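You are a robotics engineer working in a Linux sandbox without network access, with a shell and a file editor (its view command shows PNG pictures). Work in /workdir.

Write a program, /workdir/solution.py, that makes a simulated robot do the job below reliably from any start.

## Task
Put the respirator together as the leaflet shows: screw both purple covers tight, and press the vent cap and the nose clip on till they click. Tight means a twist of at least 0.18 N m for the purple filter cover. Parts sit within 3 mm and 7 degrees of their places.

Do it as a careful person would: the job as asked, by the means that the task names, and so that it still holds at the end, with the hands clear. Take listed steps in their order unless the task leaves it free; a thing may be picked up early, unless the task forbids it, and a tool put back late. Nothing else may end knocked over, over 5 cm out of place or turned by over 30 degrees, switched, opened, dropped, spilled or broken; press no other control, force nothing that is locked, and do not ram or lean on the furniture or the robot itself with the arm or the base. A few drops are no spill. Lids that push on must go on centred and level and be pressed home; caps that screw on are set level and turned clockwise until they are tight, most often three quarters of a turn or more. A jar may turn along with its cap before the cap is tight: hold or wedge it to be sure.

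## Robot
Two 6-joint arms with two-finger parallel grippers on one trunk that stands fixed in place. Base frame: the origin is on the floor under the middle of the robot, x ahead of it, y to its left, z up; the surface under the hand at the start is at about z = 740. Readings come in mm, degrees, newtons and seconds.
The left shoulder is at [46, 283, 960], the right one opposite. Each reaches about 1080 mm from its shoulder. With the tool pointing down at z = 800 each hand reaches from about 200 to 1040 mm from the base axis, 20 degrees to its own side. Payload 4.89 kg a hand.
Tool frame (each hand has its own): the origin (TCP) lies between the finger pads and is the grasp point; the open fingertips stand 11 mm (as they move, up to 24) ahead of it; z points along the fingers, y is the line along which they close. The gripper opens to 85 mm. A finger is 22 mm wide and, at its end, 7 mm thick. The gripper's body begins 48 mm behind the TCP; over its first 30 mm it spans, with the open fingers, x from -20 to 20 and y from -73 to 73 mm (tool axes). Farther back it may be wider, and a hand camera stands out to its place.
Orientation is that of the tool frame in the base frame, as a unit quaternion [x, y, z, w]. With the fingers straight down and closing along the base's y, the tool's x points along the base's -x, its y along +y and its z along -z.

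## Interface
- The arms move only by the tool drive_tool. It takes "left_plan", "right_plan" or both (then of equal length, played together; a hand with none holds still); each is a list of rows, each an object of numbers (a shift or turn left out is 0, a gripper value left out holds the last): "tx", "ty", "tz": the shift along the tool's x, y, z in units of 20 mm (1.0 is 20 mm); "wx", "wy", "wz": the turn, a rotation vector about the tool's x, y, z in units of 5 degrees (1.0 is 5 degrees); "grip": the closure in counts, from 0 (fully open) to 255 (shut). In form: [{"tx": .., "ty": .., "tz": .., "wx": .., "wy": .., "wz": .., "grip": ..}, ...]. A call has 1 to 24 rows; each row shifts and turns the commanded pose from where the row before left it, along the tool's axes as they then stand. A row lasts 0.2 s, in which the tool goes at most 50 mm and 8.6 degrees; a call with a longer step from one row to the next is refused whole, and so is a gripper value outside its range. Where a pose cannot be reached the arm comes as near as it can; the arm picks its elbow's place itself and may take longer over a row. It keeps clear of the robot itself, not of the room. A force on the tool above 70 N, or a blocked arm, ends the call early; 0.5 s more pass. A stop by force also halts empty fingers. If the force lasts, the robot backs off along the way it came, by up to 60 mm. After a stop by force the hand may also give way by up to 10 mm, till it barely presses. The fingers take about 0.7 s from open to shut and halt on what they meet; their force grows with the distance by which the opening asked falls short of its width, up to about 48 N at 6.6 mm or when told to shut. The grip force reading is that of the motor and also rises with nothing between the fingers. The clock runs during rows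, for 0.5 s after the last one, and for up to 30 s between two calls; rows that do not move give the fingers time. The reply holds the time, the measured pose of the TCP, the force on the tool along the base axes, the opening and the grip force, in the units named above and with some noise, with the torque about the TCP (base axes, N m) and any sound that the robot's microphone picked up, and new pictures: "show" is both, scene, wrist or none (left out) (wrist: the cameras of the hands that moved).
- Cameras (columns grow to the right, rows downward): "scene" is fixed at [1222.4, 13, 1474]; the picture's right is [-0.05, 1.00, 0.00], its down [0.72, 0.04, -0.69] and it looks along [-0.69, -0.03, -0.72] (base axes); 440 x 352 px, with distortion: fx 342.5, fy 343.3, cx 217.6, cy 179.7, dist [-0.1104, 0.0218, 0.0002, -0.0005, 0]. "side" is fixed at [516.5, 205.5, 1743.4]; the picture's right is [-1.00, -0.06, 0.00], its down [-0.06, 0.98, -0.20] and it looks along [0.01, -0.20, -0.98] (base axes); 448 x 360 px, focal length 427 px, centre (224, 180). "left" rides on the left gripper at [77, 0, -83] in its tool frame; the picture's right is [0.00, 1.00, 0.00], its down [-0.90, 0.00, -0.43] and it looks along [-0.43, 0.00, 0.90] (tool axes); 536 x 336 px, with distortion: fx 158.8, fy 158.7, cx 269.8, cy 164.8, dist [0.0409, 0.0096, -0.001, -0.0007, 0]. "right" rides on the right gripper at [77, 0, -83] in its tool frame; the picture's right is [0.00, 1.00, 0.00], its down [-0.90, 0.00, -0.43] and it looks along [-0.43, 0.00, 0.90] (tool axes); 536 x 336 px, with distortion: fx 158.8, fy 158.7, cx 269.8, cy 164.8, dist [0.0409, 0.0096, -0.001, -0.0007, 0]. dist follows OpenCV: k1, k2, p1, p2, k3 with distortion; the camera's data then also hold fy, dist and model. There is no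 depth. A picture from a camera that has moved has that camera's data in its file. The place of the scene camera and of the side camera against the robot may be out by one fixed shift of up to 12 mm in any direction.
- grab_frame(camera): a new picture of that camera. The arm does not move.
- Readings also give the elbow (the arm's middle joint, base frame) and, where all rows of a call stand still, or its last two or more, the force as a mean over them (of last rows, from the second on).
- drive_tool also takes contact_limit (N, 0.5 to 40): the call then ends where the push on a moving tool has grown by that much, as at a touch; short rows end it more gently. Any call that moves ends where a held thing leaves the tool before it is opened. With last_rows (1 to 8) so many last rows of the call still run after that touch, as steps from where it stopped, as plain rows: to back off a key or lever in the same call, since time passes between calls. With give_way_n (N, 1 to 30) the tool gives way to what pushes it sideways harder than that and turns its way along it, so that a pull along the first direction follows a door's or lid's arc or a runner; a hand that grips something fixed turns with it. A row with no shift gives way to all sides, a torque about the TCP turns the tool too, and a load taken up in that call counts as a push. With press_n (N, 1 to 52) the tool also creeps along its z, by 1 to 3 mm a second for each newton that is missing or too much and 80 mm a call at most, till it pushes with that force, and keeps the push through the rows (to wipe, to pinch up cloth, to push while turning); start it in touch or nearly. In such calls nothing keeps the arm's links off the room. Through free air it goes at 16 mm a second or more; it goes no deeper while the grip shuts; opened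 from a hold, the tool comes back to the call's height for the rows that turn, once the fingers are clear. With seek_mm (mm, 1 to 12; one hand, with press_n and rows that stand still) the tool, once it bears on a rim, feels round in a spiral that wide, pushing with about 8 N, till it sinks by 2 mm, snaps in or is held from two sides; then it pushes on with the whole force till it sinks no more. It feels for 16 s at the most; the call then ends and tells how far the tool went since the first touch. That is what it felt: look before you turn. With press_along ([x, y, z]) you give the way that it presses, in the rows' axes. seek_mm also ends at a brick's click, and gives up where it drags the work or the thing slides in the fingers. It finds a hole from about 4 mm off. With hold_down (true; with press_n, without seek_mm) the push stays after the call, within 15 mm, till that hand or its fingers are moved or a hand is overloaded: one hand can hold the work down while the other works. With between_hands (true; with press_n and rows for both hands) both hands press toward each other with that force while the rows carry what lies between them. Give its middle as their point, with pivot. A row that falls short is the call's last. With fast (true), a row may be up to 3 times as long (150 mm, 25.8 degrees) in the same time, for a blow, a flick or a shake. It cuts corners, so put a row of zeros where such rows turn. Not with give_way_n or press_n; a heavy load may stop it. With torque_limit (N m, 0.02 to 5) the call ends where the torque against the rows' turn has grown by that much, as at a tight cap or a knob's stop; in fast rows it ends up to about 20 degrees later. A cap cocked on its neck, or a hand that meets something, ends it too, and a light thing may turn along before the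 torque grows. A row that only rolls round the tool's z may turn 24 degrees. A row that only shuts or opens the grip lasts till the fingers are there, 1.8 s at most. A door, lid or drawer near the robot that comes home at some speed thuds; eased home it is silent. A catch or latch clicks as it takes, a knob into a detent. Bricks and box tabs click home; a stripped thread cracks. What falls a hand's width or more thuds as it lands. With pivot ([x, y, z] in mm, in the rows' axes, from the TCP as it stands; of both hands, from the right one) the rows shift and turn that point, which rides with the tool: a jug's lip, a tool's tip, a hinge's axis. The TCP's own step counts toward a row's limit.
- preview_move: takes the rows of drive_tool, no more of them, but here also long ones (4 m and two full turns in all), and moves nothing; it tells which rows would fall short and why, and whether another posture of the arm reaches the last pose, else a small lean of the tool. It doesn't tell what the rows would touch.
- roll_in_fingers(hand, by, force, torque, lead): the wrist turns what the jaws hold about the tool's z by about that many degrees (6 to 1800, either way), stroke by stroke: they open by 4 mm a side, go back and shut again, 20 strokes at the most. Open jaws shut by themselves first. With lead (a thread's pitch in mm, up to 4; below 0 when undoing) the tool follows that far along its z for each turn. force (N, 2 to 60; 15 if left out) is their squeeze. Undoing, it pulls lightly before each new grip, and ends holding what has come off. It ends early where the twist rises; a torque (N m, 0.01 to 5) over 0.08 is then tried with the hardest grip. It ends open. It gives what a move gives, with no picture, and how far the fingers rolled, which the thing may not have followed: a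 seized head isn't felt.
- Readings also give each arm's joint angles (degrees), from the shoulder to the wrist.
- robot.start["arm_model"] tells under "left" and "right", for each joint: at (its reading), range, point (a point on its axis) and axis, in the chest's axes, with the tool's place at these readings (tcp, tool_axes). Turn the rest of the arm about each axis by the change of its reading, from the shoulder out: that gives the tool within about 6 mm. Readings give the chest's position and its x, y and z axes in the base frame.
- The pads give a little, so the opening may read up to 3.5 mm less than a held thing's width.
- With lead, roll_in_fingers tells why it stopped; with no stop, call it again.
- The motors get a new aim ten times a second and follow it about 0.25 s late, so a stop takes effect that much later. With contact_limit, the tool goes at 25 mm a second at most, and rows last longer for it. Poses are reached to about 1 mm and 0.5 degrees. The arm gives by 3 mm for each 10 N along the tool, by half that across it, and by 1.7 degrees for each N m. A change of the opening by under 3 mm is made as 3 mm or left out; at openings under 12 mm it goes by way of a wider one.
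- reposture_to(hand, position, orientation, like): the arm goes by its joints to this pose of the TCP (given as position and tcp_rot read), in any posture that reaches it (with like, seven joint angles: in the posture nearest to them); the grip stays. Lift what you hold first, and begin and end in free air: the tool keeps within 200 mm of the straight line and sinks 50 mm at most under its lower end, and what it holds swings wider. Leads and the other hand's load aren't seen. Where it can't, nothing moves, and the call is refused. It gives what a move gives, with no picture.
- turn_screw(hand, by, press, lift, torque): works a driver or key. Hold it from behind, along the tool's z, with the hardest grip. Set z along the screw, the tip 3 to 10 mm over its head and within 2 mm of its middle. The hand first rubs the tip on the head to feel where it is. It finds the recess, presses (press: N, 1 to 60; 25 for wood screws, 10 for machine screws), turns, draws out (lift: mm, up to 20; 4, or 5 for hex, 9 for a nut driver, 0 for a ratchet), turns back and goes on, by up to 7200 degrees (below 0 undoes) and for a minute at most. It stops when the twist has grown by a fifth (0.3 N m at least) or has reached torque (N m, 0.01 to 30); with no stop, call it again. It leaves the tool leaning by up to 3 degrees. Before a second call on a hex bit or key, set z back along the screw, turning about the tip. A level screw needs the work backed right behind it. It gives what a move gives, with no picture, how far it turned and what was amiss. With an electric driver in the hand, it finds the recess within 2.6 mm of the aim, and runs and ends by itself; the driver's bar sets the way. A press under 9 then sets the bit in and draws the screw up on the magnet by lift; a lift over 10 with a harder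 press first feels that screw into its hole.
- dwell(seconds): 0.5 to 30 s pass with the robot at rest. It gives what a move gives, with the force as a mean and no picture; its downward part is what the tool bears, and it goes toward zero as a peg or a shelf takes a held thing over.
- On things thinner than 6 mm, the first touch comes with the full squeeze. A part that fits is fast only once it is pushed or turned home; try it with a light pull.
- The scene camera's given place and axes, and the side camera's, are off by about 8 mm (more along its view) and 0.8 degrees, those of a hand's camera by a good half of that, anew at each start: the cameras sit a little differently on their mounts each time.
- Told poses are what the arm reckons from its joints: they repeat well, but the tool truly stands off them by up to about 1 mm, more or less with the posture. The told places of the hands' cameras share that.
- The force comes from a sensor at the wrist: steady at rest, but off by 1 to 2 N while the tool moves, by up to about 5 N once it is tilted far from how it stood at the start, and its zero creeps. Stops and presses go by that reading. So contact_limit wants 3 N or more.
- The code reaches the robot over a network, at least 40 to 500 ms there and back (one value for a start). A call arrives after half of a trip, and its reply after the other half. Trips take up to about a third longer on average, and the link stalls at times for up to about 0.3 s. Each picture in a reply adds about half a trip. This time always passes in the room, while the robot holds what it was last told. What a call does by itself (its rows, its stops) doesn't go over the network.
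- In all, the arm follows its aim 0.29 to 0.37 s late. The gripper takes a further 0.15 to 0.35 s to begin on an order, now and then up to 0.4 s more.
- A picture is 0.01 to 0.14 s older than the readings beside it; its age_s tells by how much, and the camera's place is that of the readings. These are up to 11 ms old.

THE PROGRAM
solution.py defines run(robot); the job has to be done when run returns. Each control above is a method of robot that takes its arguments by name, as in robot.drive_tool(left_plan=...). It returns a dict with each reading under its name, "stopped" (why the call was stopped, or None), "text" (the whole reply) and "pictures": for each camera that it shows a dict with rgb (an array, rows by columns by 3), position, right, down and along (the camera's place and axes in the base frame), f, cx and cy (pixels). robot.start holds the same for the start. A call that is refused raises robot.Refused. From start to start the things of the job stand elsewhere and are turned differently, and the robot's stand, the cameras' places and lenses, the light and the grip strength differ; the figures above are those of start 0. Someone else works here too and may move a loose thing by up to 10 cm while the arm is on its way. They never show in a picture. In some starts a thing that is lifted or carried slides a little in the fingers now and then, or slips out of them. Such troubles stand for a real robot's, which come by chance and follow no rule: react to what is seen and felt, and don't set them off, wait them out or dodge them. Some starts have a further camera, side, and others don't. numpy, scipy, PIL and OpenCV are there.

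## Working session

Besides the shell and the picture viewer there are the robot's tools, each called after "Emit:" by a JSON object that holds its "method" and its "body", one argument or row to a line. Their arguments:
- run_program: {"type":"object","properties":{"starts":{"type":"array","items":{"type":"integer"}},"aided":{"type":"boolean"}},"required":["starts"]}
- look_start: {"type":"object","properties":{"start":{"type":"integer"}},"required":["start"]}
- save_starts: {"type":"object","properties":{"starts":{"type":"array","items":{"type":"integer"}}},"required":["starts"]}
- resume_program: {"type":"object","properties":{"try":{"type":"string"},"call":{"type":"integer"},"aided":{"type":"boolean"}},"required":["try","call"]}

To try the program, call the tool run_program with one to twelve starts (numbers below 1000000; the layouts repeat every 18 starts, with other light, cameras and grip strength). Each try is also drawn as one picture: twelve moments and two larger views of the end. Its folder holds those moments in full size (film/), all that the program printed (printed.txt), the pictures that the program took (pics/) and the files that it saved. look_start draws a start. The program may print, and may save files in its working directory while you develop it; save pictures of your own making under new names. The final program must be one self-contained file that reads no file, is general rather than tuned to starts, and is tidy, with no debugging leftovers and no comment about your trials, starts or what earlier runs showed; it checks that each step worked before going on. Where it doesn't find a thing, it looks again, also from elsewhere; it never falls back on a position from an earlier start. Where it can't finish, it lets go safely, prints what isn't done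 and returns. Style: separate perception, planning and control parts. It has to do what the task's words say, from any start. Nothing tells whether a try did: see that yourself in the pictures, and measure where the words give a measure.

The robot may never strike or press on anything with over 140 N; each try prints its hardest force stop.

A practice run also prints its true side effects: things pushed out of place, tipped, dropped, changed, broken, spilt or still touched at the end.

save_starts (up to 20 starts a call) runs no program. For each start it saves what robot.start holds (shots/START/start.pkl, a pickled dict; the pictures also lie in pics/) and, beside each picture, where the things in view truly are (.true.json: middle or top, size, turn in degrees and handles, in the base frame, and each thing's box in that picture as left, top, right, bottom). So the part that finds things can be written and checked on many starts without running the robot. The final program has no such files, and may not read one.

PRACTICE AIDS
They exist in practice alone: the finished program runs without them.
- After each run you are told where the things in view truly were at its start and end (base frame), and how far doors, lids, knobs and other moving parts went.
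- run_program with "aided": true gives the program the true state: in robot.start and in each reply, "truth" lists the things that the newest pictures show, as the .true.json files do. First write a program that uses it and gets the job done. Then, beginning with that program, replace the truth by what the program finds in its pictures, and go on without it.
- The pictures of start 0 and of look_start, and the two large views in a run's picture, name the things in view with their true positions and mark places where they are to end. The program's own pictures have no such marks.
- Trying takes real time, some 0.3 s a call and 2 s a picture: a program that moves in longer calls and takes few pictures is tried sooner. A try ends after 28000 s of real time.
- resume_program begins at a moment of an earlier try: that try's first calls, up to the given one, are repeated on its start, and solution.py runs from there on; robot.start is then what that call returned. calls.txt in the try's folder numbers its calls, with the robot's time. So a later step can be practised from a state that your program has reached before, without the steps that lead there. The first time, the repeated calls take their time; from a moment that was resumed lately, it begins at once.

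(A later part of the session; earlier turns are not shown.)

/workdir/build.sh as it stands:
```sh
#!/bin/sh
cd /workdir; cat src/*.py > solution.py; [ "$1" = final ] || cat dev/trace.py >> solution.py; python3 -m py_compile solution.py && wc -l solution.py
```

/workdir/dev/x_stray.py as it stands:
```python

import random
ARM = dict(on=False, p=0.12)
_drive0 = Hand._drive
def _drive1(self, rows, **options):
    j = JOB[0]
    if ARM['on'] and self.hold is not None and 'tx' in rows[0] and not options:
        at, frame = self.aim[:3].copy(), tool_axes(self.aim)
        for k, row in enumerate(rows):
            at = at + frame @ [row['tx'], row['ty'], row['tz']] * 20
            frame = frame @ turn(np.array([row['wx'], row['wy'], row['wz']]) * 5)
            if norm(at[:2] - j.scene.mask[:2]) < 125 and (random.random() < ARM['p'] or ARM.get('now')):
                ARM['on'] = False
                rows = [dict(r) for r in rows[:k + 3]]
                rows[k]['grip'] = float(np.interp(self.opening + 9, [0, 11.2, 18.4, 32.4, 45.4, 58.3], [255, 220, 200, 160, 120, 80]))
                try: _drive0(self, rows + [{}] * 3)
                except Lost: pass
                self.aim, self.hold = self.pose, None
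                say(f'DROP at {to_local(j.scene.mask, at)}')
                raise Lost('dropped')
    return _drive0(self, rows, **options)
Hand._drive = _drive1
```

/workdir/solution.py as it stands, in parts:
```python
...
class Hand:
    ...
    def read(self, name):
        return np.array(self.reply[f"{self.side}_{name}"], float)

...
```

Emit:
{"method": "run_program", "body": {
  "starts": [3007,3013,4006,4001,4012],
  "aided": true
}}

```text
start 3007: the program ran to its end; ended at 1742 s after 1013 calls; force stops 0; side effects: none; picture: runs/049_start3007/film.png
truly, at the start (base frame, mm): respirator mask middle [783.0, -42.0, 789.0], turned -115.0 degrees; blue valve disc middle [895.0, 31.0, 754.0], turned -107.0 degrees; blue valve disc middle [454.0, -58.0, 751.0], turned 72.0 degrees; blue valve disc middle [438.0, -153.0, 754.0], turned -154.0 degrees; orange sealing ring middle [755.0, 136.0, 759.0], turned -135.0 degrees; grey filter cartridge middle [639.0, -165.0, 762.0], turned -119.0 degrees; white filter disc middle [851.0, 175.0, 759.0], turned -135.0 degrees; orange sealing ring middle [543.0, -76.0, 759.0], turned -135.0 degrees; grey filter cartridge middle [710.0, -229.0, 762.0], turned 120.0 degrees; white filter disc middle [504.0, -172.0, 759.0], turned -135.0 degrees; purple filter cover middle [890.0, 259.0, 769.0], turned 175.0 degrees; purple filter cover middle [550.0, -320.0, 769.0], turned 10.0 degrees; silver vent cap middle [1018.0, 54.0, 759.0], turned -17.0 degrees; yellow nose clip middle [651.0, 47.0, 755.0], turned -62.0 degrees; leaflet middle [906.0, -268.0, 873.0], turned -134.0 degrees; teal project board middle [716.0, -37.0, 748.0], turned -135.0 degrees
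truly, at the end (base frame, mm): respirator mask middle [783.0, -42.0, 789.0], turned -115.0 degrees; blue valve disc middle [895.0, 31.0, 754.0], turned -107.0 degrees; blue valve disc middle [454.0, -58.0, 751.0], turned 72.0 degrees; blue valve disc middle [438.0, -153.0, 754.0], turned -154.0 degrees; orange sealing ring middle [510.0, -247.0, 751.0], turned -3.0 degrees; grey filter cartridge middle [639.0, -165.0, 762.0], turned -119.0 degrees; white filter disc middle [851.0, 175.0, 759.0], turned -135.0 degrees; orange sealing ring middle [609.0, -19.0, 751.0], turned 151.0 degrees; grey filter cartridge middle [710.0, -229.0, 762.0], turned 120.0 degrees; white filter disc middle [504.0, -172.0, 759.0], turned -135.0 degrees; purple filter cover middle [890.0, 259.0, 769.0], turned 176.0 degrees; purple filter cover middle [550.0, -320.0, 769.0], turned 10.0 degrees; silver vent cap middle [1018.0, 54.0, 759.0], turned -17.0 degrees; yellow nose clip middle [651.0, 47.0, 755.0], turned -62.0 degrees; teal project board middle [716.0, -37.0, 748.0], turned -135.0 degrees; leaflet middle [906.0, -268.0, 873.0], turned -134.0 degrees

r:-76,-74,16/34 S+ L0,0 ok 
r:-72,-71,17/36 S+ L10,0 ok 
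r:79,-81,15/30 S+ L17,0 ok 
r:-67,80,16/34 S+ L0,0 ok 
r:80,66,17/37 S+ L0,0 !part left the fingers 71,67,20/46 S+ L46,-28 !fingers did not close  69,67,21/50 S+ L48,-28 !fingers did not close  66,66,23/27 S+ L33,-16 ok 
r:-61,82,17/37 S+ L0,0 ok 
r:33,87,18/39 S+ L11,0 ok 
r:70,78,17/36 S+ L10,0 ok !part left the fingers  S+ !part left the fingers  S- 
r:-68,78,17/35 S+ L0,0 ok

start 3013: the program ran to its end; ended at 519 s after 332 calls; force stops 0; side effects: none; picture: runs/049_start3013/film.png
truly, at the start (base frame, mm): respirator mask middle [681.0, -2.0, 789.0], turned -135.0 degrees; blue valve disc middle [900.0, 237.0, 754.0], turned 41.0 degrees; blue valve disc middle [392.0, -28.0, 754.0], turned -59.0 degrees; blue valve disc middle [539.0, 98.0, 754.0], turned 49.0 degrees; orange sealing ring middle [684.0, 206.0, 759.0], turned -135.0 degrees; grey filter cartridge middle [748.0, 156.0, 762.0], turned 162.0 degrees; white filter disc middle [780.0, 245.0, 759.0], turned -135.0 degrees; orange sealing ring middle [472.0, -6.0, 759.0], turned -135.0 degrees; grey filter cartridge middle [472.0, -239.0, 762.0], turned -146.0 degrees; white filter disc middle [433.0, -101.0, 759.0], turned -135.0 degrees; purple filter cover middle [595.0, 128.0, 769.0], turned -142.0 degrees; purple filter cover middle [382.0, -165.0, 769.0], turned 49.0 degrees; silver vent cap middle [710.0, 296.0, 759.0], turned 133.0 degrees; yellow nose clip middle [598.0, -191.0, 755.0], turned -20.0 degrees; teal project board middle [646.0, 33.0, 748.0], turned -135.0 degrees; leaflet middle [853.0, -197.0, 873.0], turned -132.0 degrees
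truly, at the end (base frame, mm): respirator mask middle [681.0, -2.0, 789.0], turned -135.0 degrees; blue valve disc middle [900.0, 237.0, 754.0], turned 41.0 degrees; blue valve disc middle [392.0, -28.0, 754.0], turned -59.0 degrees; blue valve disc middle [539.0, 98.0, 754.0], turned 49.0 degrees; orange sealing ring middle [536.0, -117.0, 751.0], turned -138.0 degrees; grey filter cartridge middle [748.0, 156.0, 762.0], turned 162.0 degrees; white filter disc middle [780.0, 245.0, 759.0], turned -135.0 degrees; orange sealing ring middle [578.0, -15.0, 765.0], turned -120.0 degrees; grey filter cartridge middle [472.0, -239.0, 762.0], turned -146.0 degrees; white filter disc middle [433.0, -101.0, 759.0], turned -135.0 degrees; purple filter cover middle [595.0, 128.0, 769.0], turned -142.0 degrees; purple filter cover middle [382.0, -165.0, 769.0], turned 49.0 degrees; silver vent cap middle [710.0, 296.0, 759.0], turned 133.0 degrees; yellow nose clip middle [598.0, -191.0, 755.0], turned -20.0 degrees; teal project board middle [646.0, 33.0, 748.0], turned -135.0 degrees; leaflet middle [853.0, -197.0, 873.0], turned -132.0 degrees

r:36,-91,16/32 S+ L11,0 !fingers met something  36,-91,16/32 S+ L9,0 !fingers met something  36,-91,16/33 S+ L23,0 !fingers met something  36,-91,16/33 S+ L32,0 ok 
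r:82,-64,16/34 S- LEFT 81,-64,16/34 left

start 4006: the program ran to its end; ended at 1549 s after 882 calls; force stops 0; side effects: none; picture: runs/049_start4006/film.png
truly, at the start (base frame, mm): respirator mask middle [716.0, -37.0, 789.0], turned -135.0 degrees; blue valve disc middle [433.0, -63.0, 754.0], turned 96.0 degrees; blue valve disc middle [635.0, -256.0, 754.0], turned 48.0 degrees; blue valve disc middle [565.0, 125.0, 751.0], turned 63.0 degrees; orange sealing ring middle [720.0, 171.0, 759.0], turned -135.0 degrees; grey filter cartridge middle [660.0, 110.0, 762.0], turned -175.0 degrees; white filter disc middle [815.0, 210.0, 759.0], turned -135.0 degrees; orange sealing ring middle [508.0, -41.0, 759.0], turned -135.0 degrees; grey filter cartridge middle [658.0, -170.0, 762.0], turned 33.0 degrees; white filter disc middle [469.0, -136.0, 759.0], turned -135.0 degrees; purple filter cover middle [983.0, 170.0, 769.0], turned -108.0 degrees; purple filter cover middle [477.0, -237.0, 769.0], turned -53.0 degrees; silver vent cap middle [769.0, 99.0, 759.0], turned 94.0 degrees; yellow nose clip middle [538.0, -156.0, 755.0], turned -13.0 degrees; teal project board middle [681.0, -2.0, 748.0], turned -135.0 degrees; leaflet middle [857.0, -256.0, 873.0], turned -137.0 degrees
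truly, at the end (base frame, mm): respirator mask middle [717.0, -39.0, 789.0], turned -135.0 degrees; blue valve disc middle [434.0, -63.0, 754.0], turned 96.0 degrees; blue valve disc middle [635.0, -256.0, 754.0], turned 48.0 degrees; blue valve disc middle [565.0, 125.0, 751.0], turned 64.0 degrees; orange sealing ring middle [597.0, 71.0, 751.0], turned -22.0 degrees; grey filter cartridge middle [661.0, 110.0, 762.0], turned -175.0 degrees; white filter disc middle [815.0, 210.0, 759.0], turned -135.0 degrees; orange sealing ring middle [388.0, -177.0, 751.0], turned 133.0 degrees; grey filter cartridge middle [658.0, -170.0, 762.0], turned 33.0 degrees; white filter disc middle [469.0, -137.0, 759.0], turned -135.0 degrees; purple filter cover middle [983.0, 170.0, 769.0], turned -108.0 degrees; purple filter cover middle [477.0, -237.0, 769.0], turned -53.0 degrees; silver vent cap middle [771.0, 101.0, 759.0], turned 96.0 degrees; yellow nose clip middle [538.0, -156.0, 755.0], turned -13.0 degrees; teal project board middle [681.0, -2.0, 748.0], turned -135.0 degrees; leaflet middle [857.0, -256.0, 873.0], turned -137.0 degrees

r:-88,-45,16/33 S+ L9,0 !fingers did not close  -88,-45,16/33 S+ L33,0 !fingers met something   ok 
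r:68,-87,15/31 S+ L17,0 ok 
r:49,-91,16/32 S+ L15,0 !fingers met something  49,-92,16/32 S+ L9,0 ok 
r:73,-86,15/30 S+ L17,0 ok 
r:46,92,16/32 S+ L9,0 ok 
r:75,82,15/31 S+ L0,0 ok 
r:-60,-82,17/37 S+ L10,0 !fingers did not close  -61,-85,17/35 S+ L10,0 ok 
r:81,63,16/34 S+ L0,0 ok

start 4001: the program ran to its end; ended at 714 s after 483 calls; force stops 0; side effects: none; picture: runs/049_start4001/film.png
truly, at the start (base frame, mm): respirator mask middle [746.0, -33.0, 789.0], turned 130.0 degrees; blue valve disc middle [617.0, 88.0, 754.0], turned -154.0 degrees; blue valve disc middle [744.0, 276.0, 754.0], turned -118.0 degrees; blue valve disc middle [559.0, -101.0, 754.0], turned 151.0 degrees; orange sealing ring middle [720.0, 171.0, 759.0], turned -135.0 degrees; grey filter cartridge middle [791.0, 100.0, 762.0], turned -135.0 degrees; white filter disc middle [815.0, 210.0, 759.0], turned -135.0 degrees; orange sealing ring middle [508.0, -41.0, 759.0], turned -135.0 degrees; grey filter cartridge middle [617.0, -156.0, 762.0], turned -172.0 degrees; white filter disc middle [469.0, -136.0, 759.0], turned -135.0 degrees; purple filter cover middle [932.0, 105.0, 769.0], turned -30.0 degrees; purple filter cover middle [531.0, -295.0, 769.0], turned 29.0 degrees; silver vent cap middle [667.0, 213.0, 759.0], turned -176.0 degrees; yellow nose clip middle [592.0, -228.0, 755.0], turned 164.0 degrees; teal project board middle [681.0, -2.0, 748.0], turned -135.0 degrees; leaflet middle [920.0, -173.0, 873.0], turned -132.0 degrees
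truly, at the end (base frame, mm): respirator mask middle [746.0, -33.0, 789.0], turned 130.0 degrees; blue valve disc middle [617.0, 88.0, 754.0], turned -154.0 degrees; blue valve disc middle [744.0, 276.0, 754.0], turned -118.0 degrees; blue valve disc middle [559.0, -101.0, 754.0], turned 151.0 degrees; orange sealing ring middle [850.0, -36.0, 766.0], turned -119.0 degrees; grey filter cartridge middle [791.0, 100.0, 762.0], turned -135.0 degrees; white filter disc middle [815.0, 210.0, 759.0], turned -135.0 degrees; orange sealing ring middle [438.0, -213.0, 751.0], turned -145.0 degrees; grey filter cartridge middle [617.0, -156.0, 762.0], turned -172.0 degrees; white filter disc middle [469.0, -136.0, 759.0], turned -135.0 degrees; purple filter cover middle [932.0, 105.0, 769.0], turned -30.0 degrees; purple filter cover middle [531.0, -295.0, 769.0], turned 29.0 degrees; silver vent cap middle [667.0, 213.0, 759.0], turned -176.0 degrees; yellow nose clip middle [592.0, -228.0, 755.0], turned 164.0 degrees; leaflet middle [920.0, -173.0, 873.0], turned -132.0 degrees; teal project board middle [681.0, -2.0, 748.0], turned -135.0 degrees

r:78,80,15/31 S+ L17,0 ok 
r:-66,83,16/32 S+ L9,0 !fingers met something   ok 
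r:-34,93,15/31 S+ L18,0 !part left the fingers  S- ok !part left the fingers  S+ L52,0 !fingers met something   S+ 
r:-68,-79,17/35 S+ L0,0 !fingers met something  -68,-78,17/36 GAVE UP

start 4012: the program ran to its end; ended at 1261 s after 779 calls; force stops 0; side effects: none; picture: runs/049_start4012/film.png
truly, at the start (base frame, mm): respirator mask middle [716.0, -108.0, 789.0], turned -135.0 degrees; blue valve disc middle [696.0, 48.0, 754.0], turned -135.0 degrees; blue valve disc middle [534.0, -227.0, 754.0], turned -47.0 degrees; blue valve disc middle [631.0, -13.0, 754.0], turned -65.0 degrees; orange sealing ring middle [720.0, 100.0, 759.0], turned -135.0 degrees; grey filter cartridge middle [791.0, 30.0, 762.0], turned -135.0 degrees; white filter disc middle [815.0, 139.0, 759.0], turned -135.0 degrees; orange sealing ring middle [508.0, -112.0, 759.0], turned -135.0 degrees; grey filter cartridge middle [572.0, -299.0, 762.0], turned 47.0 degrees; white filter disc middle [469.0, -207.0, 759.0], turned -135.0 degrees; purple filter cover middle [984.0, 52.0, 769.0], turned -90.0 degrees; purple filter cover middle [394.0, -151.0, 769.0], turned 50.0 degrees; silver vent cap middle [594.0, -157.0, 759.0], turned 6.0 degrees; yellow nose clip middle [617.0, -237.0, 755.0], turned 168.0 degrees; teal project board middle [681.0, -73.0, 748.0], turned -135.0 degrees
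truly, at the end (base frame, mm): respirator mask middle [717.0, -107.0, 789.0], turned -134.0 degrees; blue valve disc middle [696.0, 48.0, 754.0], turned -135.0 degrees; blue valve disc middle [534.0, -227.0, 754.0], turned -46.0 degrees; blue valve disc middle [631.0, -13.0, 754.0], turned -64.0 degrees; orange sealing ring middle [720.0, 100.0, 759.0], turned -135.0 degrees; grey filter cartridge middle [791.0, 30.0, 762.0], turned -135.0 degrees; white filter disc middle [815.0, 139.0, 759.0], turned -135.0 degrees; orange sealing ring middle [640.0, 55.0, 751.0], turned -96.0 degrees; grey filter cartridge middle [572.0, -299.0, 762.0], turned 47.0 degrees; white filter disc middle [469.0, -207.0, 759.0], turned -135.0 degrees; purple filter cover middle [984.0, 52.0, 769.0], turned -90.0 degrees; purple filter cover middle [394.0, -151.0, 769.0], turned 50.0 degrees; silver vent cap middle [594.0, -157.0, 759.0], turned 6.0 degrees; yellow nose clip middle [617.0, -237.0, 755.0], turned 168.0 degrees; teal project board middle [681.0, -73.0, 748.0], turned -135.0 degrees; leaflet middle [932.0, -259.0, 873.0], turned -130.0 degrees

r:-49,92,16/33 S+ L9,0 ok 
r:-68,77,18/39 S+ L12,0 ok 
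r:81,73,15/32 S+ L9,0 ok 
r:-80,70,16/34 S+ L0,0 ok 
r:87,52,16/32 S+ L19,0 ok 
r:-74,88,15/30 S+ L9,0 ok 
r:90,56,14/29 S+ L29,0 ok 
r:68,76,18/38 S+ L0,0 ok
```

```bash
cd /workdir && mkdir -p keep/src_049 && cp src/*.py keep/src_049/ && ./build.sh; cat dev/x_stray.py dev/x_recover.py >> solution.py; python3 -m py_compile solution.py
```

```text
1540 solution.py
```

Emit:
{"method": "run_program", "body": {
  "starts": [3007,3011,3013,2004,4004,4009],
  "aided": true
}}

```text
start 3007: the program ran to its end; ended at 1228 s after 712 calls; force stops 1, the hardest at 70 N; side effects: none; picture: runs/050_start3007/film.png
truly, at the start (base frame, mm): respirator mask middle [783.0, -42.0, 789.0], turned -115.0 degrees; blue valve disc middle [895.0, 31.0, 754.0], turned -107.0 degrees; blue valve disc middle [454.0, -58.0, 751.0], turned 72.0 degrees; blue valve disc middle [438.0, -153.0, 754.0], turned -154.0 degrees; orange sealing ring middle [755.0, 136.0, 759.0], turned -135.0 degrees; grey filter cartridge middle [639.0, -165.0, 762.0], turned -119.0 degrees; white filter disc middle [851.0, 175.0, 759.0], turned -135.0 degrees; orange sealing ring middle [543.0, -76.0, 759.0], turned -135.0 degrees; grey filter cartridge middle [710.0, -229.0, 762.0], turned 120.0 degrees; white filter disc middle [504.0, -172.0, 759.0], turned -135.0 degrees; purple filter cover middle [890.0, 259.0, 769.0], turned 175.0 degrees; purple filter cover middle [550.0, -320.0, 769.0], turned 10.0 degrees; silver vent cap middle [1018.0, 54.0, 759.0], turned -17.0 degrees; yellow nose clip middle [651.0, 47.0, 755.0], turned -62.0 degrees; leaflet middle [906.0, -268.0, 873.0], turned -134.0 degrees; teal project board middle [716.0, -37.0, 748.0], turned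 -135.0 degrees
truly, at the end (base frame, mm): respirator mask middle [783.0, -42.0, 789.0], turned -115.0 degrees; blue valve disc middle [763.0, -83.0, 822.0], turned -107.0 degrees; blue valve disc middle [802.0, 0.0, 822.0], turned 74.0 degrees; blue valve disc middle [736.0, -19.0, 824.0], turned -167.0 degrees; orange sealing ring middle [763.0, -84.0, 819.0], turned -115.0 degrees; grey filter cartridge middle [764.0, -83.0, 835.0], turned -114.0 degrees; white filter disc middle [803.0, 1.0, 848.0], turned -117.0 degrees; orange sealing ring middle [802.0, 1.0, 819.0], turned -137.0 degrees; grey filter cartridge middle [803.0, 0.0, 835.0], turned 125.0 degrees; white filter disc middle [763.0, -84.0, 848.0], turned -137.0 degrees; purple filter cover middle [890.0, 259.0, 769.0], turned 176.0 degrees; purple filter cover middle [550.0, -320.0, 769.0], turned 10.0 degrees; silver vent cap middle [1018.0, 54.0, 759.0], turned -17.0 degrees; yellow nose clip middle [651.0, 47.0, 755.0], turned -62.0 degrees
of:-102,-38,2/0 S+ of:45,-3,81/24 Scup os:-47,1,78/18 Scup !sealing ring stands 12 Scup wf:48,1,99/0 ws:-118,9,2/0 S+ ws:-37,1,101/4 !filter disc lies off i !filter disc lies off i

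start 3011: the program ran to its end; ended at 1278 s after 672 calls; force stops 2, the hardest at 70 N; side effects: none; picture: runs/050_start3011/film.png
truly, at the start (base frame, mm): respirator mask middle [746.0, -33.0, 789.0], turned 130.0 degrees; blue valve disc middle [617.0, 88.0, 754.0], turned -154.0 degrees; blue valve disc middle [744.0, 276.0, 754.0], turned -118.0 degrees; blue valve disc middle [559.0, -101.0, 754.0], turned 151.0 degrees; orange sealing ring middle [720.0, 171.0, 759.0], turned -135.0 degrees; grey filter cartridge middle [791.0, 100.0, 762.0], turned -135.0 degrees; white filter disc middle [815.0, 210.0, 759.0], turned -135.0 degrees; orange sealing ring middle [508.0, -41.0, 759.0], turned -135.0 degrees; grey filter cartridge middle [617.0, -156.0, 762.0], turned -172.0 degrees; white filter disc middle [469.0, -136.0, 759.0], turned -135.0 degrees; purple filter cover middle [932.0, 105.0, 769.0], turned -31.0 degrees; purple filter cover middle [531.0, -295.0, 769.0], turned 29.0 degrees; silver vent cap middle [667.0, 213.0, 759.0], turned -176.0 degrees; yellow nose clip middle [592.0, -228.0, 755.0], turned 164.0 degrees; teal project board middle [681.0, -2.0, 748.0], turned -135.0 degrees
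truly, at the end (base frame, mm): respirator mask middle [746.0, -33.0, 789.0], turned 130.0 degrees; blue valve disc middle [716.0, 2.0, 822.0], turned -155.0 degrees; blue valve disc middle [786.0, 0.0, 824.0], turned -118.0 degrees; blue valve disc middle [776.0, -68.0, 822.0], turned 156.0 degrees; orange sealing ring middle [716.0, 2.0, 819.0], turned -20.0 degrees; grey filter cartridge middle [775.0, -69.0, 835.0], turned -141.0 degrees; white filter disc middle [774.0, -69.0, 848.0], turned -128.0 degrees; orange sealing ring middle [777.0, -68.0, 819.0], turned -156.0 degrees; grey filter cartridge middle [717.0, 3.0, 835.0], turned -172.0 degrees; white filter disc middle [716.0, 3.0, 848.0], turned -131.0 degrees; purple filter cover middle [932.0, 105.0, 769.0], turned -31.0 degrees; purple filter cover middle [531.0, -295.0, 769.0], turned 29.0 degrees; silver vent cap middle [667.0, 213.0, 759.0], turned -176.0 degrees; yellow nose clip middle [592.0, -228.0, 755.0], turned 164.0 degrees
of:-88,-96,2/180 S+ of:102,10,2/180 S+ os:-45,7,81/26 S+ os:-47,-1,76/14 Scup !hand met something on  wf:48,0,100/3 ws:-57,-3,101/0 ws:-47,2,99/0

start 3013: the program ran to its end; ended at 1237 s after 820 calls; force stops 0; side effects: none; picture: runs/050_start3013/film.png
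truly, at the start (base frame, mm): respirator mask middle [681.0, -2.0, 789.0], turned -135.0 degrees; blue valve disc middle [900.0, 237.0, 754.0], turned 41.0 degrees; blue valve disc middle [392.0, -28.0, 754.0], turned -59.0 degrees; blue valve disc middle [539.0, 98.0, 754.0], turned 49.0 degrees; orange sealing ring middle [684.0, 206.0, 759.0], turned -135.0 degrees; grey filter cartridge middle [748.0, 156.0, 762.0], turned 162.0 degrees; white filter disc middle [780.0, 245.0, 759.0], turned -135.0 degrees; orange sealing ring middle [472.0, -6.0, 759.0], turned -135.0 degrees; grey filter cartridge middle [472.0, -239.0, 762.0], turned -146.0 degrees; white filter disc middle [433.0, -101.0, 759.0], turned -135.0 degrees; purple filter cover middle [595.0, 128.0, 769.0], turned -142.0 degrees; purple filter cover middle [382.0, -165.0, 769.0], turned 49.0 degrees; silver vent cap middle [710.0, 296.0, 759.0], turned 133.0 degrees; yellow nose clip middle [598.0, -191.0, 755.0], turned -20.0 degrees; teal project board middle [646.0, 33.0, 748.0], turned -135.0 degrees; leaflet middle [853.0, -197.0, 873.0], turned -132.0 degrees
truly, at the end (base frame, mm): respirator mask middle [681.0, -2.0, 789.0], turned -135.0 degrees; blue valve disc middle [713.0, 31.0, 822.0], turned 38.0 degrees; blue valve disc middle [644.0, 35.0, 824.0], turned -65.0 degrees; blue valve disc middle [648.0, -34.0, 822.0], turned 44.0 degrees; orange sealing ring middle [647.0, -34.0, 819.0], turned -148.0 degrees; grey filter cartridge middle [649.0, -35.0, 835.0], turned 167.0 degrees; white filter disc middle [648.0, -35.0, 848.0], turned -146.0 degrees; orange sealing ring middle [714.0, 30.0, 819.0], turned -94.0 degrees; grey filter cartridge middle [714.0, 31.0, 835.0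], turned -151.0 degrees; white filter disc middle [713.0, 31.0, 848.0], turned 78.0 degrees; purple filter cover middle [595.0, 128.0, 769.0], turned -142.0 degrees; purple filter cover middle [382.0, -165.0, 769.0], turned 49.0 degrees; silver vent cap middle [710.0, 296.0, 759.0], turned 133.0 degrees; yellow nose clip middle [598.0, -191.0, 755.0], turned -20.0 degrees
of:50,-5,81/25 S+ of:47,-2,77/15 Scup os:69,-77,17/36 S+ !fingers did not close  S+ os:-52,-47,39/44 S+ wf:54,-13,101/0 wf:86,38,15/37 S+ ws:-50,-0,101/3 ws:-87,-79,13/151 S+

start 2004: the program ran to its end; ended at 1195 s after 809 calls; force stops 0; side effects: none; picture: runs/050_start2004/film.png
truly, at the start (base frame, mm): respirator mask middle [725.0, -64.0, 789.0], turned 50.0 degrees; blue valve disc middle [831.0, 306.0, 754.0], turned -111.0 degrees; blue valve disc middle [542.0, 16.0, 754.0], turned 120.0 degrees; blue valve disc middle [651.0, 109.0, 754.0], turned 66.0 degrees; orange sealing ring middle [720.0, 171.0, 759.0], turned -135.0 degrees; grey filter cartridge middle [901.0, 221.0, 762.0], turned 39.0 degrees; white filter disc middle [815.0, 210.0, 759.0], turned -135.0 degrees; orange sealing ring middle [508.0, -41.0, 759.0], turned -135.0 degrees; grey filter cartridge middle [832.0, 72.0, 762.0], turned 172.0 degrees; white filter disc middle [469.0, -136.0, 759.0], turned -135.0 degrees; purple filter cover middle [972.0, 90.0, 769.0], turned 164.0 degrees; purple filter cover middle [507.0, -264.0, 769.0], turned -153.0 degrees; silver vent cap middle [766.0, 255.0, 759.0], turned 26.0 degrees; yellow nose clip middle [404.0, -184.0, 755.0], turned 130.0 degrees; teal project board middle [681.0, -2.0, 748.0], turned -135.0 degrees; leaflet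 middle [894.0, -234.0, 873.0], turned -132.0 degrees
truly, at the end (base frame, mm): respirator mask middle [725.0, -64.0, 789.0], turned 50.0 degrees; blue valve disc middle [695.0, -100.0, 822.0], turned -123.0 degrees; blue valve disc middle [755.0, -29.0, 822.0], turned 114.0 degrees; blue valve disc middle [764.0, -98.0, 824.0], turned 56.0 degrees; orange sealing ring middle [695.0, -99.0, 819.0], turned 170.0 degrees; grey filter cartridge middle [696.0, -100.0, 835.0], turned 37.0 degrees; white filter disc middle [755.0, -28.0, 848.0], turned -144.0 degrees; orange sealing ring middle [754.0, -30.0, 819.0], turned -146.0 degrees; grey filter cartridge middle [755.0, -30.0, 835.0], turned 172.0 degrees; white filter disc middle [696.0, -99.0, 848.0], turned -176.0 degrees; purple filter cover middle [972.0, 90.0, 769.0], turned 165.0 degrees; purple filter cover middle [507.0, -264.0, 769.0], turned -153.0 degrees; silver vent cap middle [766.0, 255.0, 759.0], turned 26.0 degrees; yellow nose clip middle [405.0, -184.0, 755.0], turned 130.0 degrees
!fingers did not close  of:186,157,10/180 S- of:185,156,10/180 44,-1,70/0 Scup os:-56,2,82/168 S+ os:-118,-64,2/0 S+ !part left the fingers S+ !part left the fingers wf:47,1,100/3 ws:-44,-1,101/3 !filter disc lies off i ws:-186,12,2/0 !part left the fingers S-

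start 4004: the program ran to its end; ended at 756 s after 442 calls; force stops 1, the hardest at 70 N; side effects: resp seal0 on the floor; picture: runs/050_start4004/film.png
truly, at the start (base frame, mm): respirator mask middle [710.0, -111.0, 789.0], turned -135.0 degrees; blue valve disc middle [713.0, 188.0, 754.0], turned 141.0 degrees; blue valve disc middle [493.0, -18.0, 752.0], turned -119.0 degrees; blue valve disc middle [400.0, -168.0, 754.0], turned 145.0 degrees; orange sealing ring middle [713.0, 97.0, 759.0], turned -135.0 degrees; grey filter cartridge middle [849.0, -63.0, 762.0], turned -46.0 degrees; white filter disc middle [809.0, 137.0, 759.0], turned -135.0 degrees; orange sealing ring middle [502.0, -115.0, 759.0], turned -135.0 degrees; grey filter cartridge middle [614.0, -256.0, 762.0], turned 28.0 degrees; white filter disc middle [463.0, -211.0, 759.0], turned -135.0 degrees; purple filter cover middle [769.0, 25.0, 769.0], turned 65.0 degrees; purple filter cover middle [383.0, -261.0, 769.0], turned -43.0 degrees; silver vent cap middle [658.0, 17.0, 759.0], turned 166.0 degrees; yellow nose clip middle [562.0, -56.0, 755.0], turned 43.0 degrees; leaflet middle [875.0, -320.0, 873.0], turned -130.0 degrees; teal project board middle [675.0, -76.0, 748.0], turned -135.0 degrees
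truly, at the end (base frame, mm): respirator mask middle [710.0, -111.0, 789.0], turned -135.0 degrees; blue valve disc middle [673.0, -74.0, 824.0], turned 130.0 degrees; blue valve disc middle [678.0, -143.0, 822.0], turned -112.0 degrees; blue valve disc middle [742.0, -78.0, 822.0], turned 157.0 degrees; orange sealing ring middle [434.0, 2419.0, 26.0], turned -99.0 degrees; grey filter cartridge middle [849.0, -63.0, 762.0], turned -46.0 degrees; white filter disc middle [809.0, 137.0, 759.0], turned -135.0 degrees; orange sealing ring middle [677.0, -143.0, 819.0], turned -135.0 degrees; grey filter cartridge middle [614.0, -256.0, 762.0], turned 28.0 degrees; white filter disc middle [463.0, -211.0, 759.0], turned -135.0 degrees; purple filter cover middle [769.0, 25.0, 769.0], turned 65.0 degrees; purple filter cover middle [383.0, -261.0, 769.0], turned -43.0 degrees; silver vent cap middle [658.0, 17.0, 759.0], turned 166.0 degrees; yellow nose clip middle [562.0, -56.0, 755.0], turned 43.0 degrees
Stopped: no loose sealing ring is in sight. Not done: sealing ring (second cup), filter cartridge (first cup), filter cartridge (second cup), filter disc (first cup), filter disc (second cup).
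!fingers did not close  of:36,0,82/13 S+ of:-1087,-1603,-723/90 -1202,-1687,-723/90 S- !oose sealing ring is i S- !oose sealing ring is i

start 4009: the program ran to its end; ended at 1399 s after 720 calls; force stops 0; side effects: none; picture: runs/050_start4009/film.png
truly, at the start (base frame, mm): respirator mask middle [678.0, 103.0, 789.0], turned 135.0 degrees; blue valve disc middle [836.0, 255.0, 754.0], turned 73.0 degrees; blue valve disc middle [648.0, -44.0, 754.0], turned 96.0 degrees; blue valve disc middle [360.0, -8.0, 754.0], turned -164.0 degrees; orange sealing ring middle [684.0, 277.0, 759.0], turned -135.0 degrees; grey filter cartridge middle [504.0, 163.0, 762.0], turned -92.0 degrees; white filter disc middle [780.0, 316.0, 759.0], turned -135.0 degrees; orange sealing ring middle [472.0, 65.0, 759.0], turned -135.0 degrees; grey filter cartridge middle [445.0, -165.0, 762.0], turned -114.0 degrees; white filter disc middle [433.0, -30.0, 759.0], turned -135.0 degrees; purple filter cover middle [945.0, 197.0, 769.0], turned 100.0 degrees; purple filter cover middle [517.0, -73.0, 769.0], turned 52.0 degrees; silver vent cap middle [644.0, 230.0, 759.0], turned -123.0 degrees; yellow nose clip middle [600.0, -6.0, 755.0], turned -168.0 degrees; leaflet middle [837.0, -117.0, 873.0], turned -141.0 degrees; teal project board middle [646.0, 104.0, 748.0], turned -135.0 degrees
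truly, at the end (base frame, mm): respirator mask middle [678.0, 102.0, 789.0], turned 135.0 degrees; blue valve disc middle [710.0, 70.0, 822.0], turned 76.0 degrees; blue valve disc middle [646.0, 135.0, 822.0], turned 92.0 degrees; blue valve disc middle [715.0, 139.0, 824.0], turned -167.0 degrees; orange sealing ring middle [646.0, 136.0, 819.0], turned -137.0 degrees; grey filter cartridge middle [711.0, 70.0, 835.0], turned -98.0 degrees; white filter disc middle [645.0, 135.0, 848.0], turned 67.0 degrees; orange sealing ring middle [711.0, 69.0, 819.0], turned 95.0 degrees; grey filter cartridge middle [647.0, 136.0, 835.0], turned -109.0 degrees; white filter disc middle [711.0, 70.0, 848.0], turned -131.0 degrees; purple filter cover middle [945.0, 197.0, 769.0], turned 100.0 degrees; purple filter cover middle [517.0, -73.0, 769.0], turned 52.0 degrees; silver vent cap middle [644.0, 230.0, 759.0], turned -123.0 degrees; yellow nose clip middle [600.0, -6.0, 755.0], turned -168.0 degrees
of:45,-1,70/0 Scup os:79,28,19/41 S+ os:-21,-108,2/180 S+ wf:-61,-104,2/180 S+ wf:-50,56,29/163 S+ ws:-49,-2,101/3 ws:-58,2,101/0
```

```bash
cd /workdir && for s in 3007 3011 4004; do echo == $s; grep -n -B6 -A3 "70 N" runs/050_start$s/trace.txt | cut -c1-190; done
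```

```text
== 3007
13-     * 257.8 [] it sank and bears again, or is held from two sides; the com at [762.6, -82.6, 842.0]
14-      seek [762.6 -82.6 842.  185.   -0.1   0.3] and): it sank and bears again, or is held fro
15-   proud 1.2 clicked False
16-inspect [0. 0.]
17-[38] t=300 pick valve disc right at [422.9 -22.5 804.8 132.3  27.5 -30.1] hold [ 0.1  0.  26.   0.   0.   0. ] w=12.5 g=16.8
18-   aim [802.    1.7 839.  125.   -0.   -0. ]
19:     * 314.5 [] the force on the tool passed its limit at 70 N (the readin at [802.0, 2.2, 848.0]
20-      feel True [-0.   0.5  9. ] F [-5.2 -1.   3.6]
21-      feel True [0.1 0.5 9.8] F [-1.6 -0.5  2.6]
22-      feel True [ 0.5  0.4 10.2] F [-1.7  0.   3.7]
== 3011
63-   tried seat, fast True
64-   proud -0.3 clicked False
65-inspect [0. 0.]
66-[89] t=868 pick filter cartridge right at [ 616.7 -155.4  830.1  175.    -0.    -0.1] hold [-0.2  0.  31.2  0.   0.   0. ] w=51.7 g=17.2
67-   aim [716.5   2.2 852.7 175.2  -0.   -0. ]
68-      feel True [0.3 0.4 6.4] F [ 0.3 -0.7  0.9]
69:     * 895.6 [] the force on the tool passed its limit at 70 N (the reading at [716.7, 2.4, 869.0]
70-  !press_home: Failed the hand met something on its way
71-inspect [0. 0.]
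72-   aim [716.5   1.9 853.6 175.2  -0.   -0. ]
73-   proud 0.1 clicked False
74-      feel True [-0.1  0.9 -5.5] F [0.2 0.1 0.9]
75-   tried seat, fast True
76:     * 943.7 [] the force on the tool passed its limit at 70 N (the reading at [716.8, 1.6, 868.8]
77-   proud 0.1 clicked True
78-inspect [0. 0.]
79-[97] t=983 pick filter cartridge left at [790.   99.8 830.6 105.1   0.2  -0.3] hold [-0.5  0.  31.9  0.   0.   0. ] w=51.7 g=17.8
== 4004
3-stock valvdisc:1.00 sealring:1.00 sealring:1.00 filtcove:1.00 filtcove:1.00 noseclip:0.99 ventcap:0.99 filtdisc:0.98 valvdisc:0.98 filtcart:0.96 filtcart:0.96 filtdisc:0.96 valvdisc:0.89
4-[32] t=183 pick valve disc right at [455.4  21.1 796.4 314.1  35.1 -36.1] hold [ 0.2  0.  27.1  0.   0.   0. ] w=11.5 g=17.4
5-   aim [ 678.4 -143.6  840.1  315.2   -0.    -0. ]
6-      feel True [ 0.3 -0.1  9.4] F [ 0.5 -0.4  0.7]
7-      feel True [ 0.3 -0.3  9.2] F [ 0.2 -0.2  1. ]
8-      feel True [ 0.4 -0.4  9. ] F [ 1.2 -0.8  1.6]
9:     * 200.1 [] the force on the tool passed its limit at 70 N (the reading at [678.7, -144.6, 841.3]
10-      seek [ 678.7 -144.6  841.3  315.6    0.1    0.2] and): the force on the tool passed its limit 
11-   proud 0.5 clicked False
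12-inspect [0. 0.]
```

```bash
cd /workdir && ./build.sh final && md5sum solution.py && awk 'length>122' solution.py | wc -l && grep -c "print(" solution.py && cp solution.py keep/solution_051.py && mkdir -p keep/src_051 && cp src/*.py keep/src_051/ && python3 - <<'E'
import ast,re
src=open('/workdir/solution.py').read(); t=ast.parse(src)
names=[n.name for n in ast.walk(t) if isinstance(n,(ast.FunctionDef,ast.ClassDef))]+[x.id for n in t.body if isinstance(n,ast.Assign) for tt in n.targets for x in ast.walk(tt) if isinstance(x,ast.Name)]+[a.asname or a.name for n in t.body if isinstance(n,(ast.Import,ast.ImportFrom)) for a in n.names]
print('unused:',[n for n in set(names) if len(re.findall(r'\b'+n+r'\b',src))<2])
E
sed -n 1,14p solution.py
```

```text
1476 solution.py
07482826b9d5d1272eb1e29c8168e973  solution.py
0
1
unused: []
"""Puts a respirator together: valves, rings, nose clip, vent cap, cartridges, discs, covers.

Lengths are in mm, angles in degrees and forces in N, in the robot's base frame.
A pose is [x, y, z, yaw, lean_x, lean_y]: a place, a turn about the vertical, and then a tilt that
swings the downward axis toward the level vector `lean`, whose length is the angle.
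"""
from contextlib import suppress
from dataclasses import dataclass
from functools import partial

import cv2
import numpy as np
from scipy.ndimage import maximum_filter
from scipy.optimize import least_squares
```

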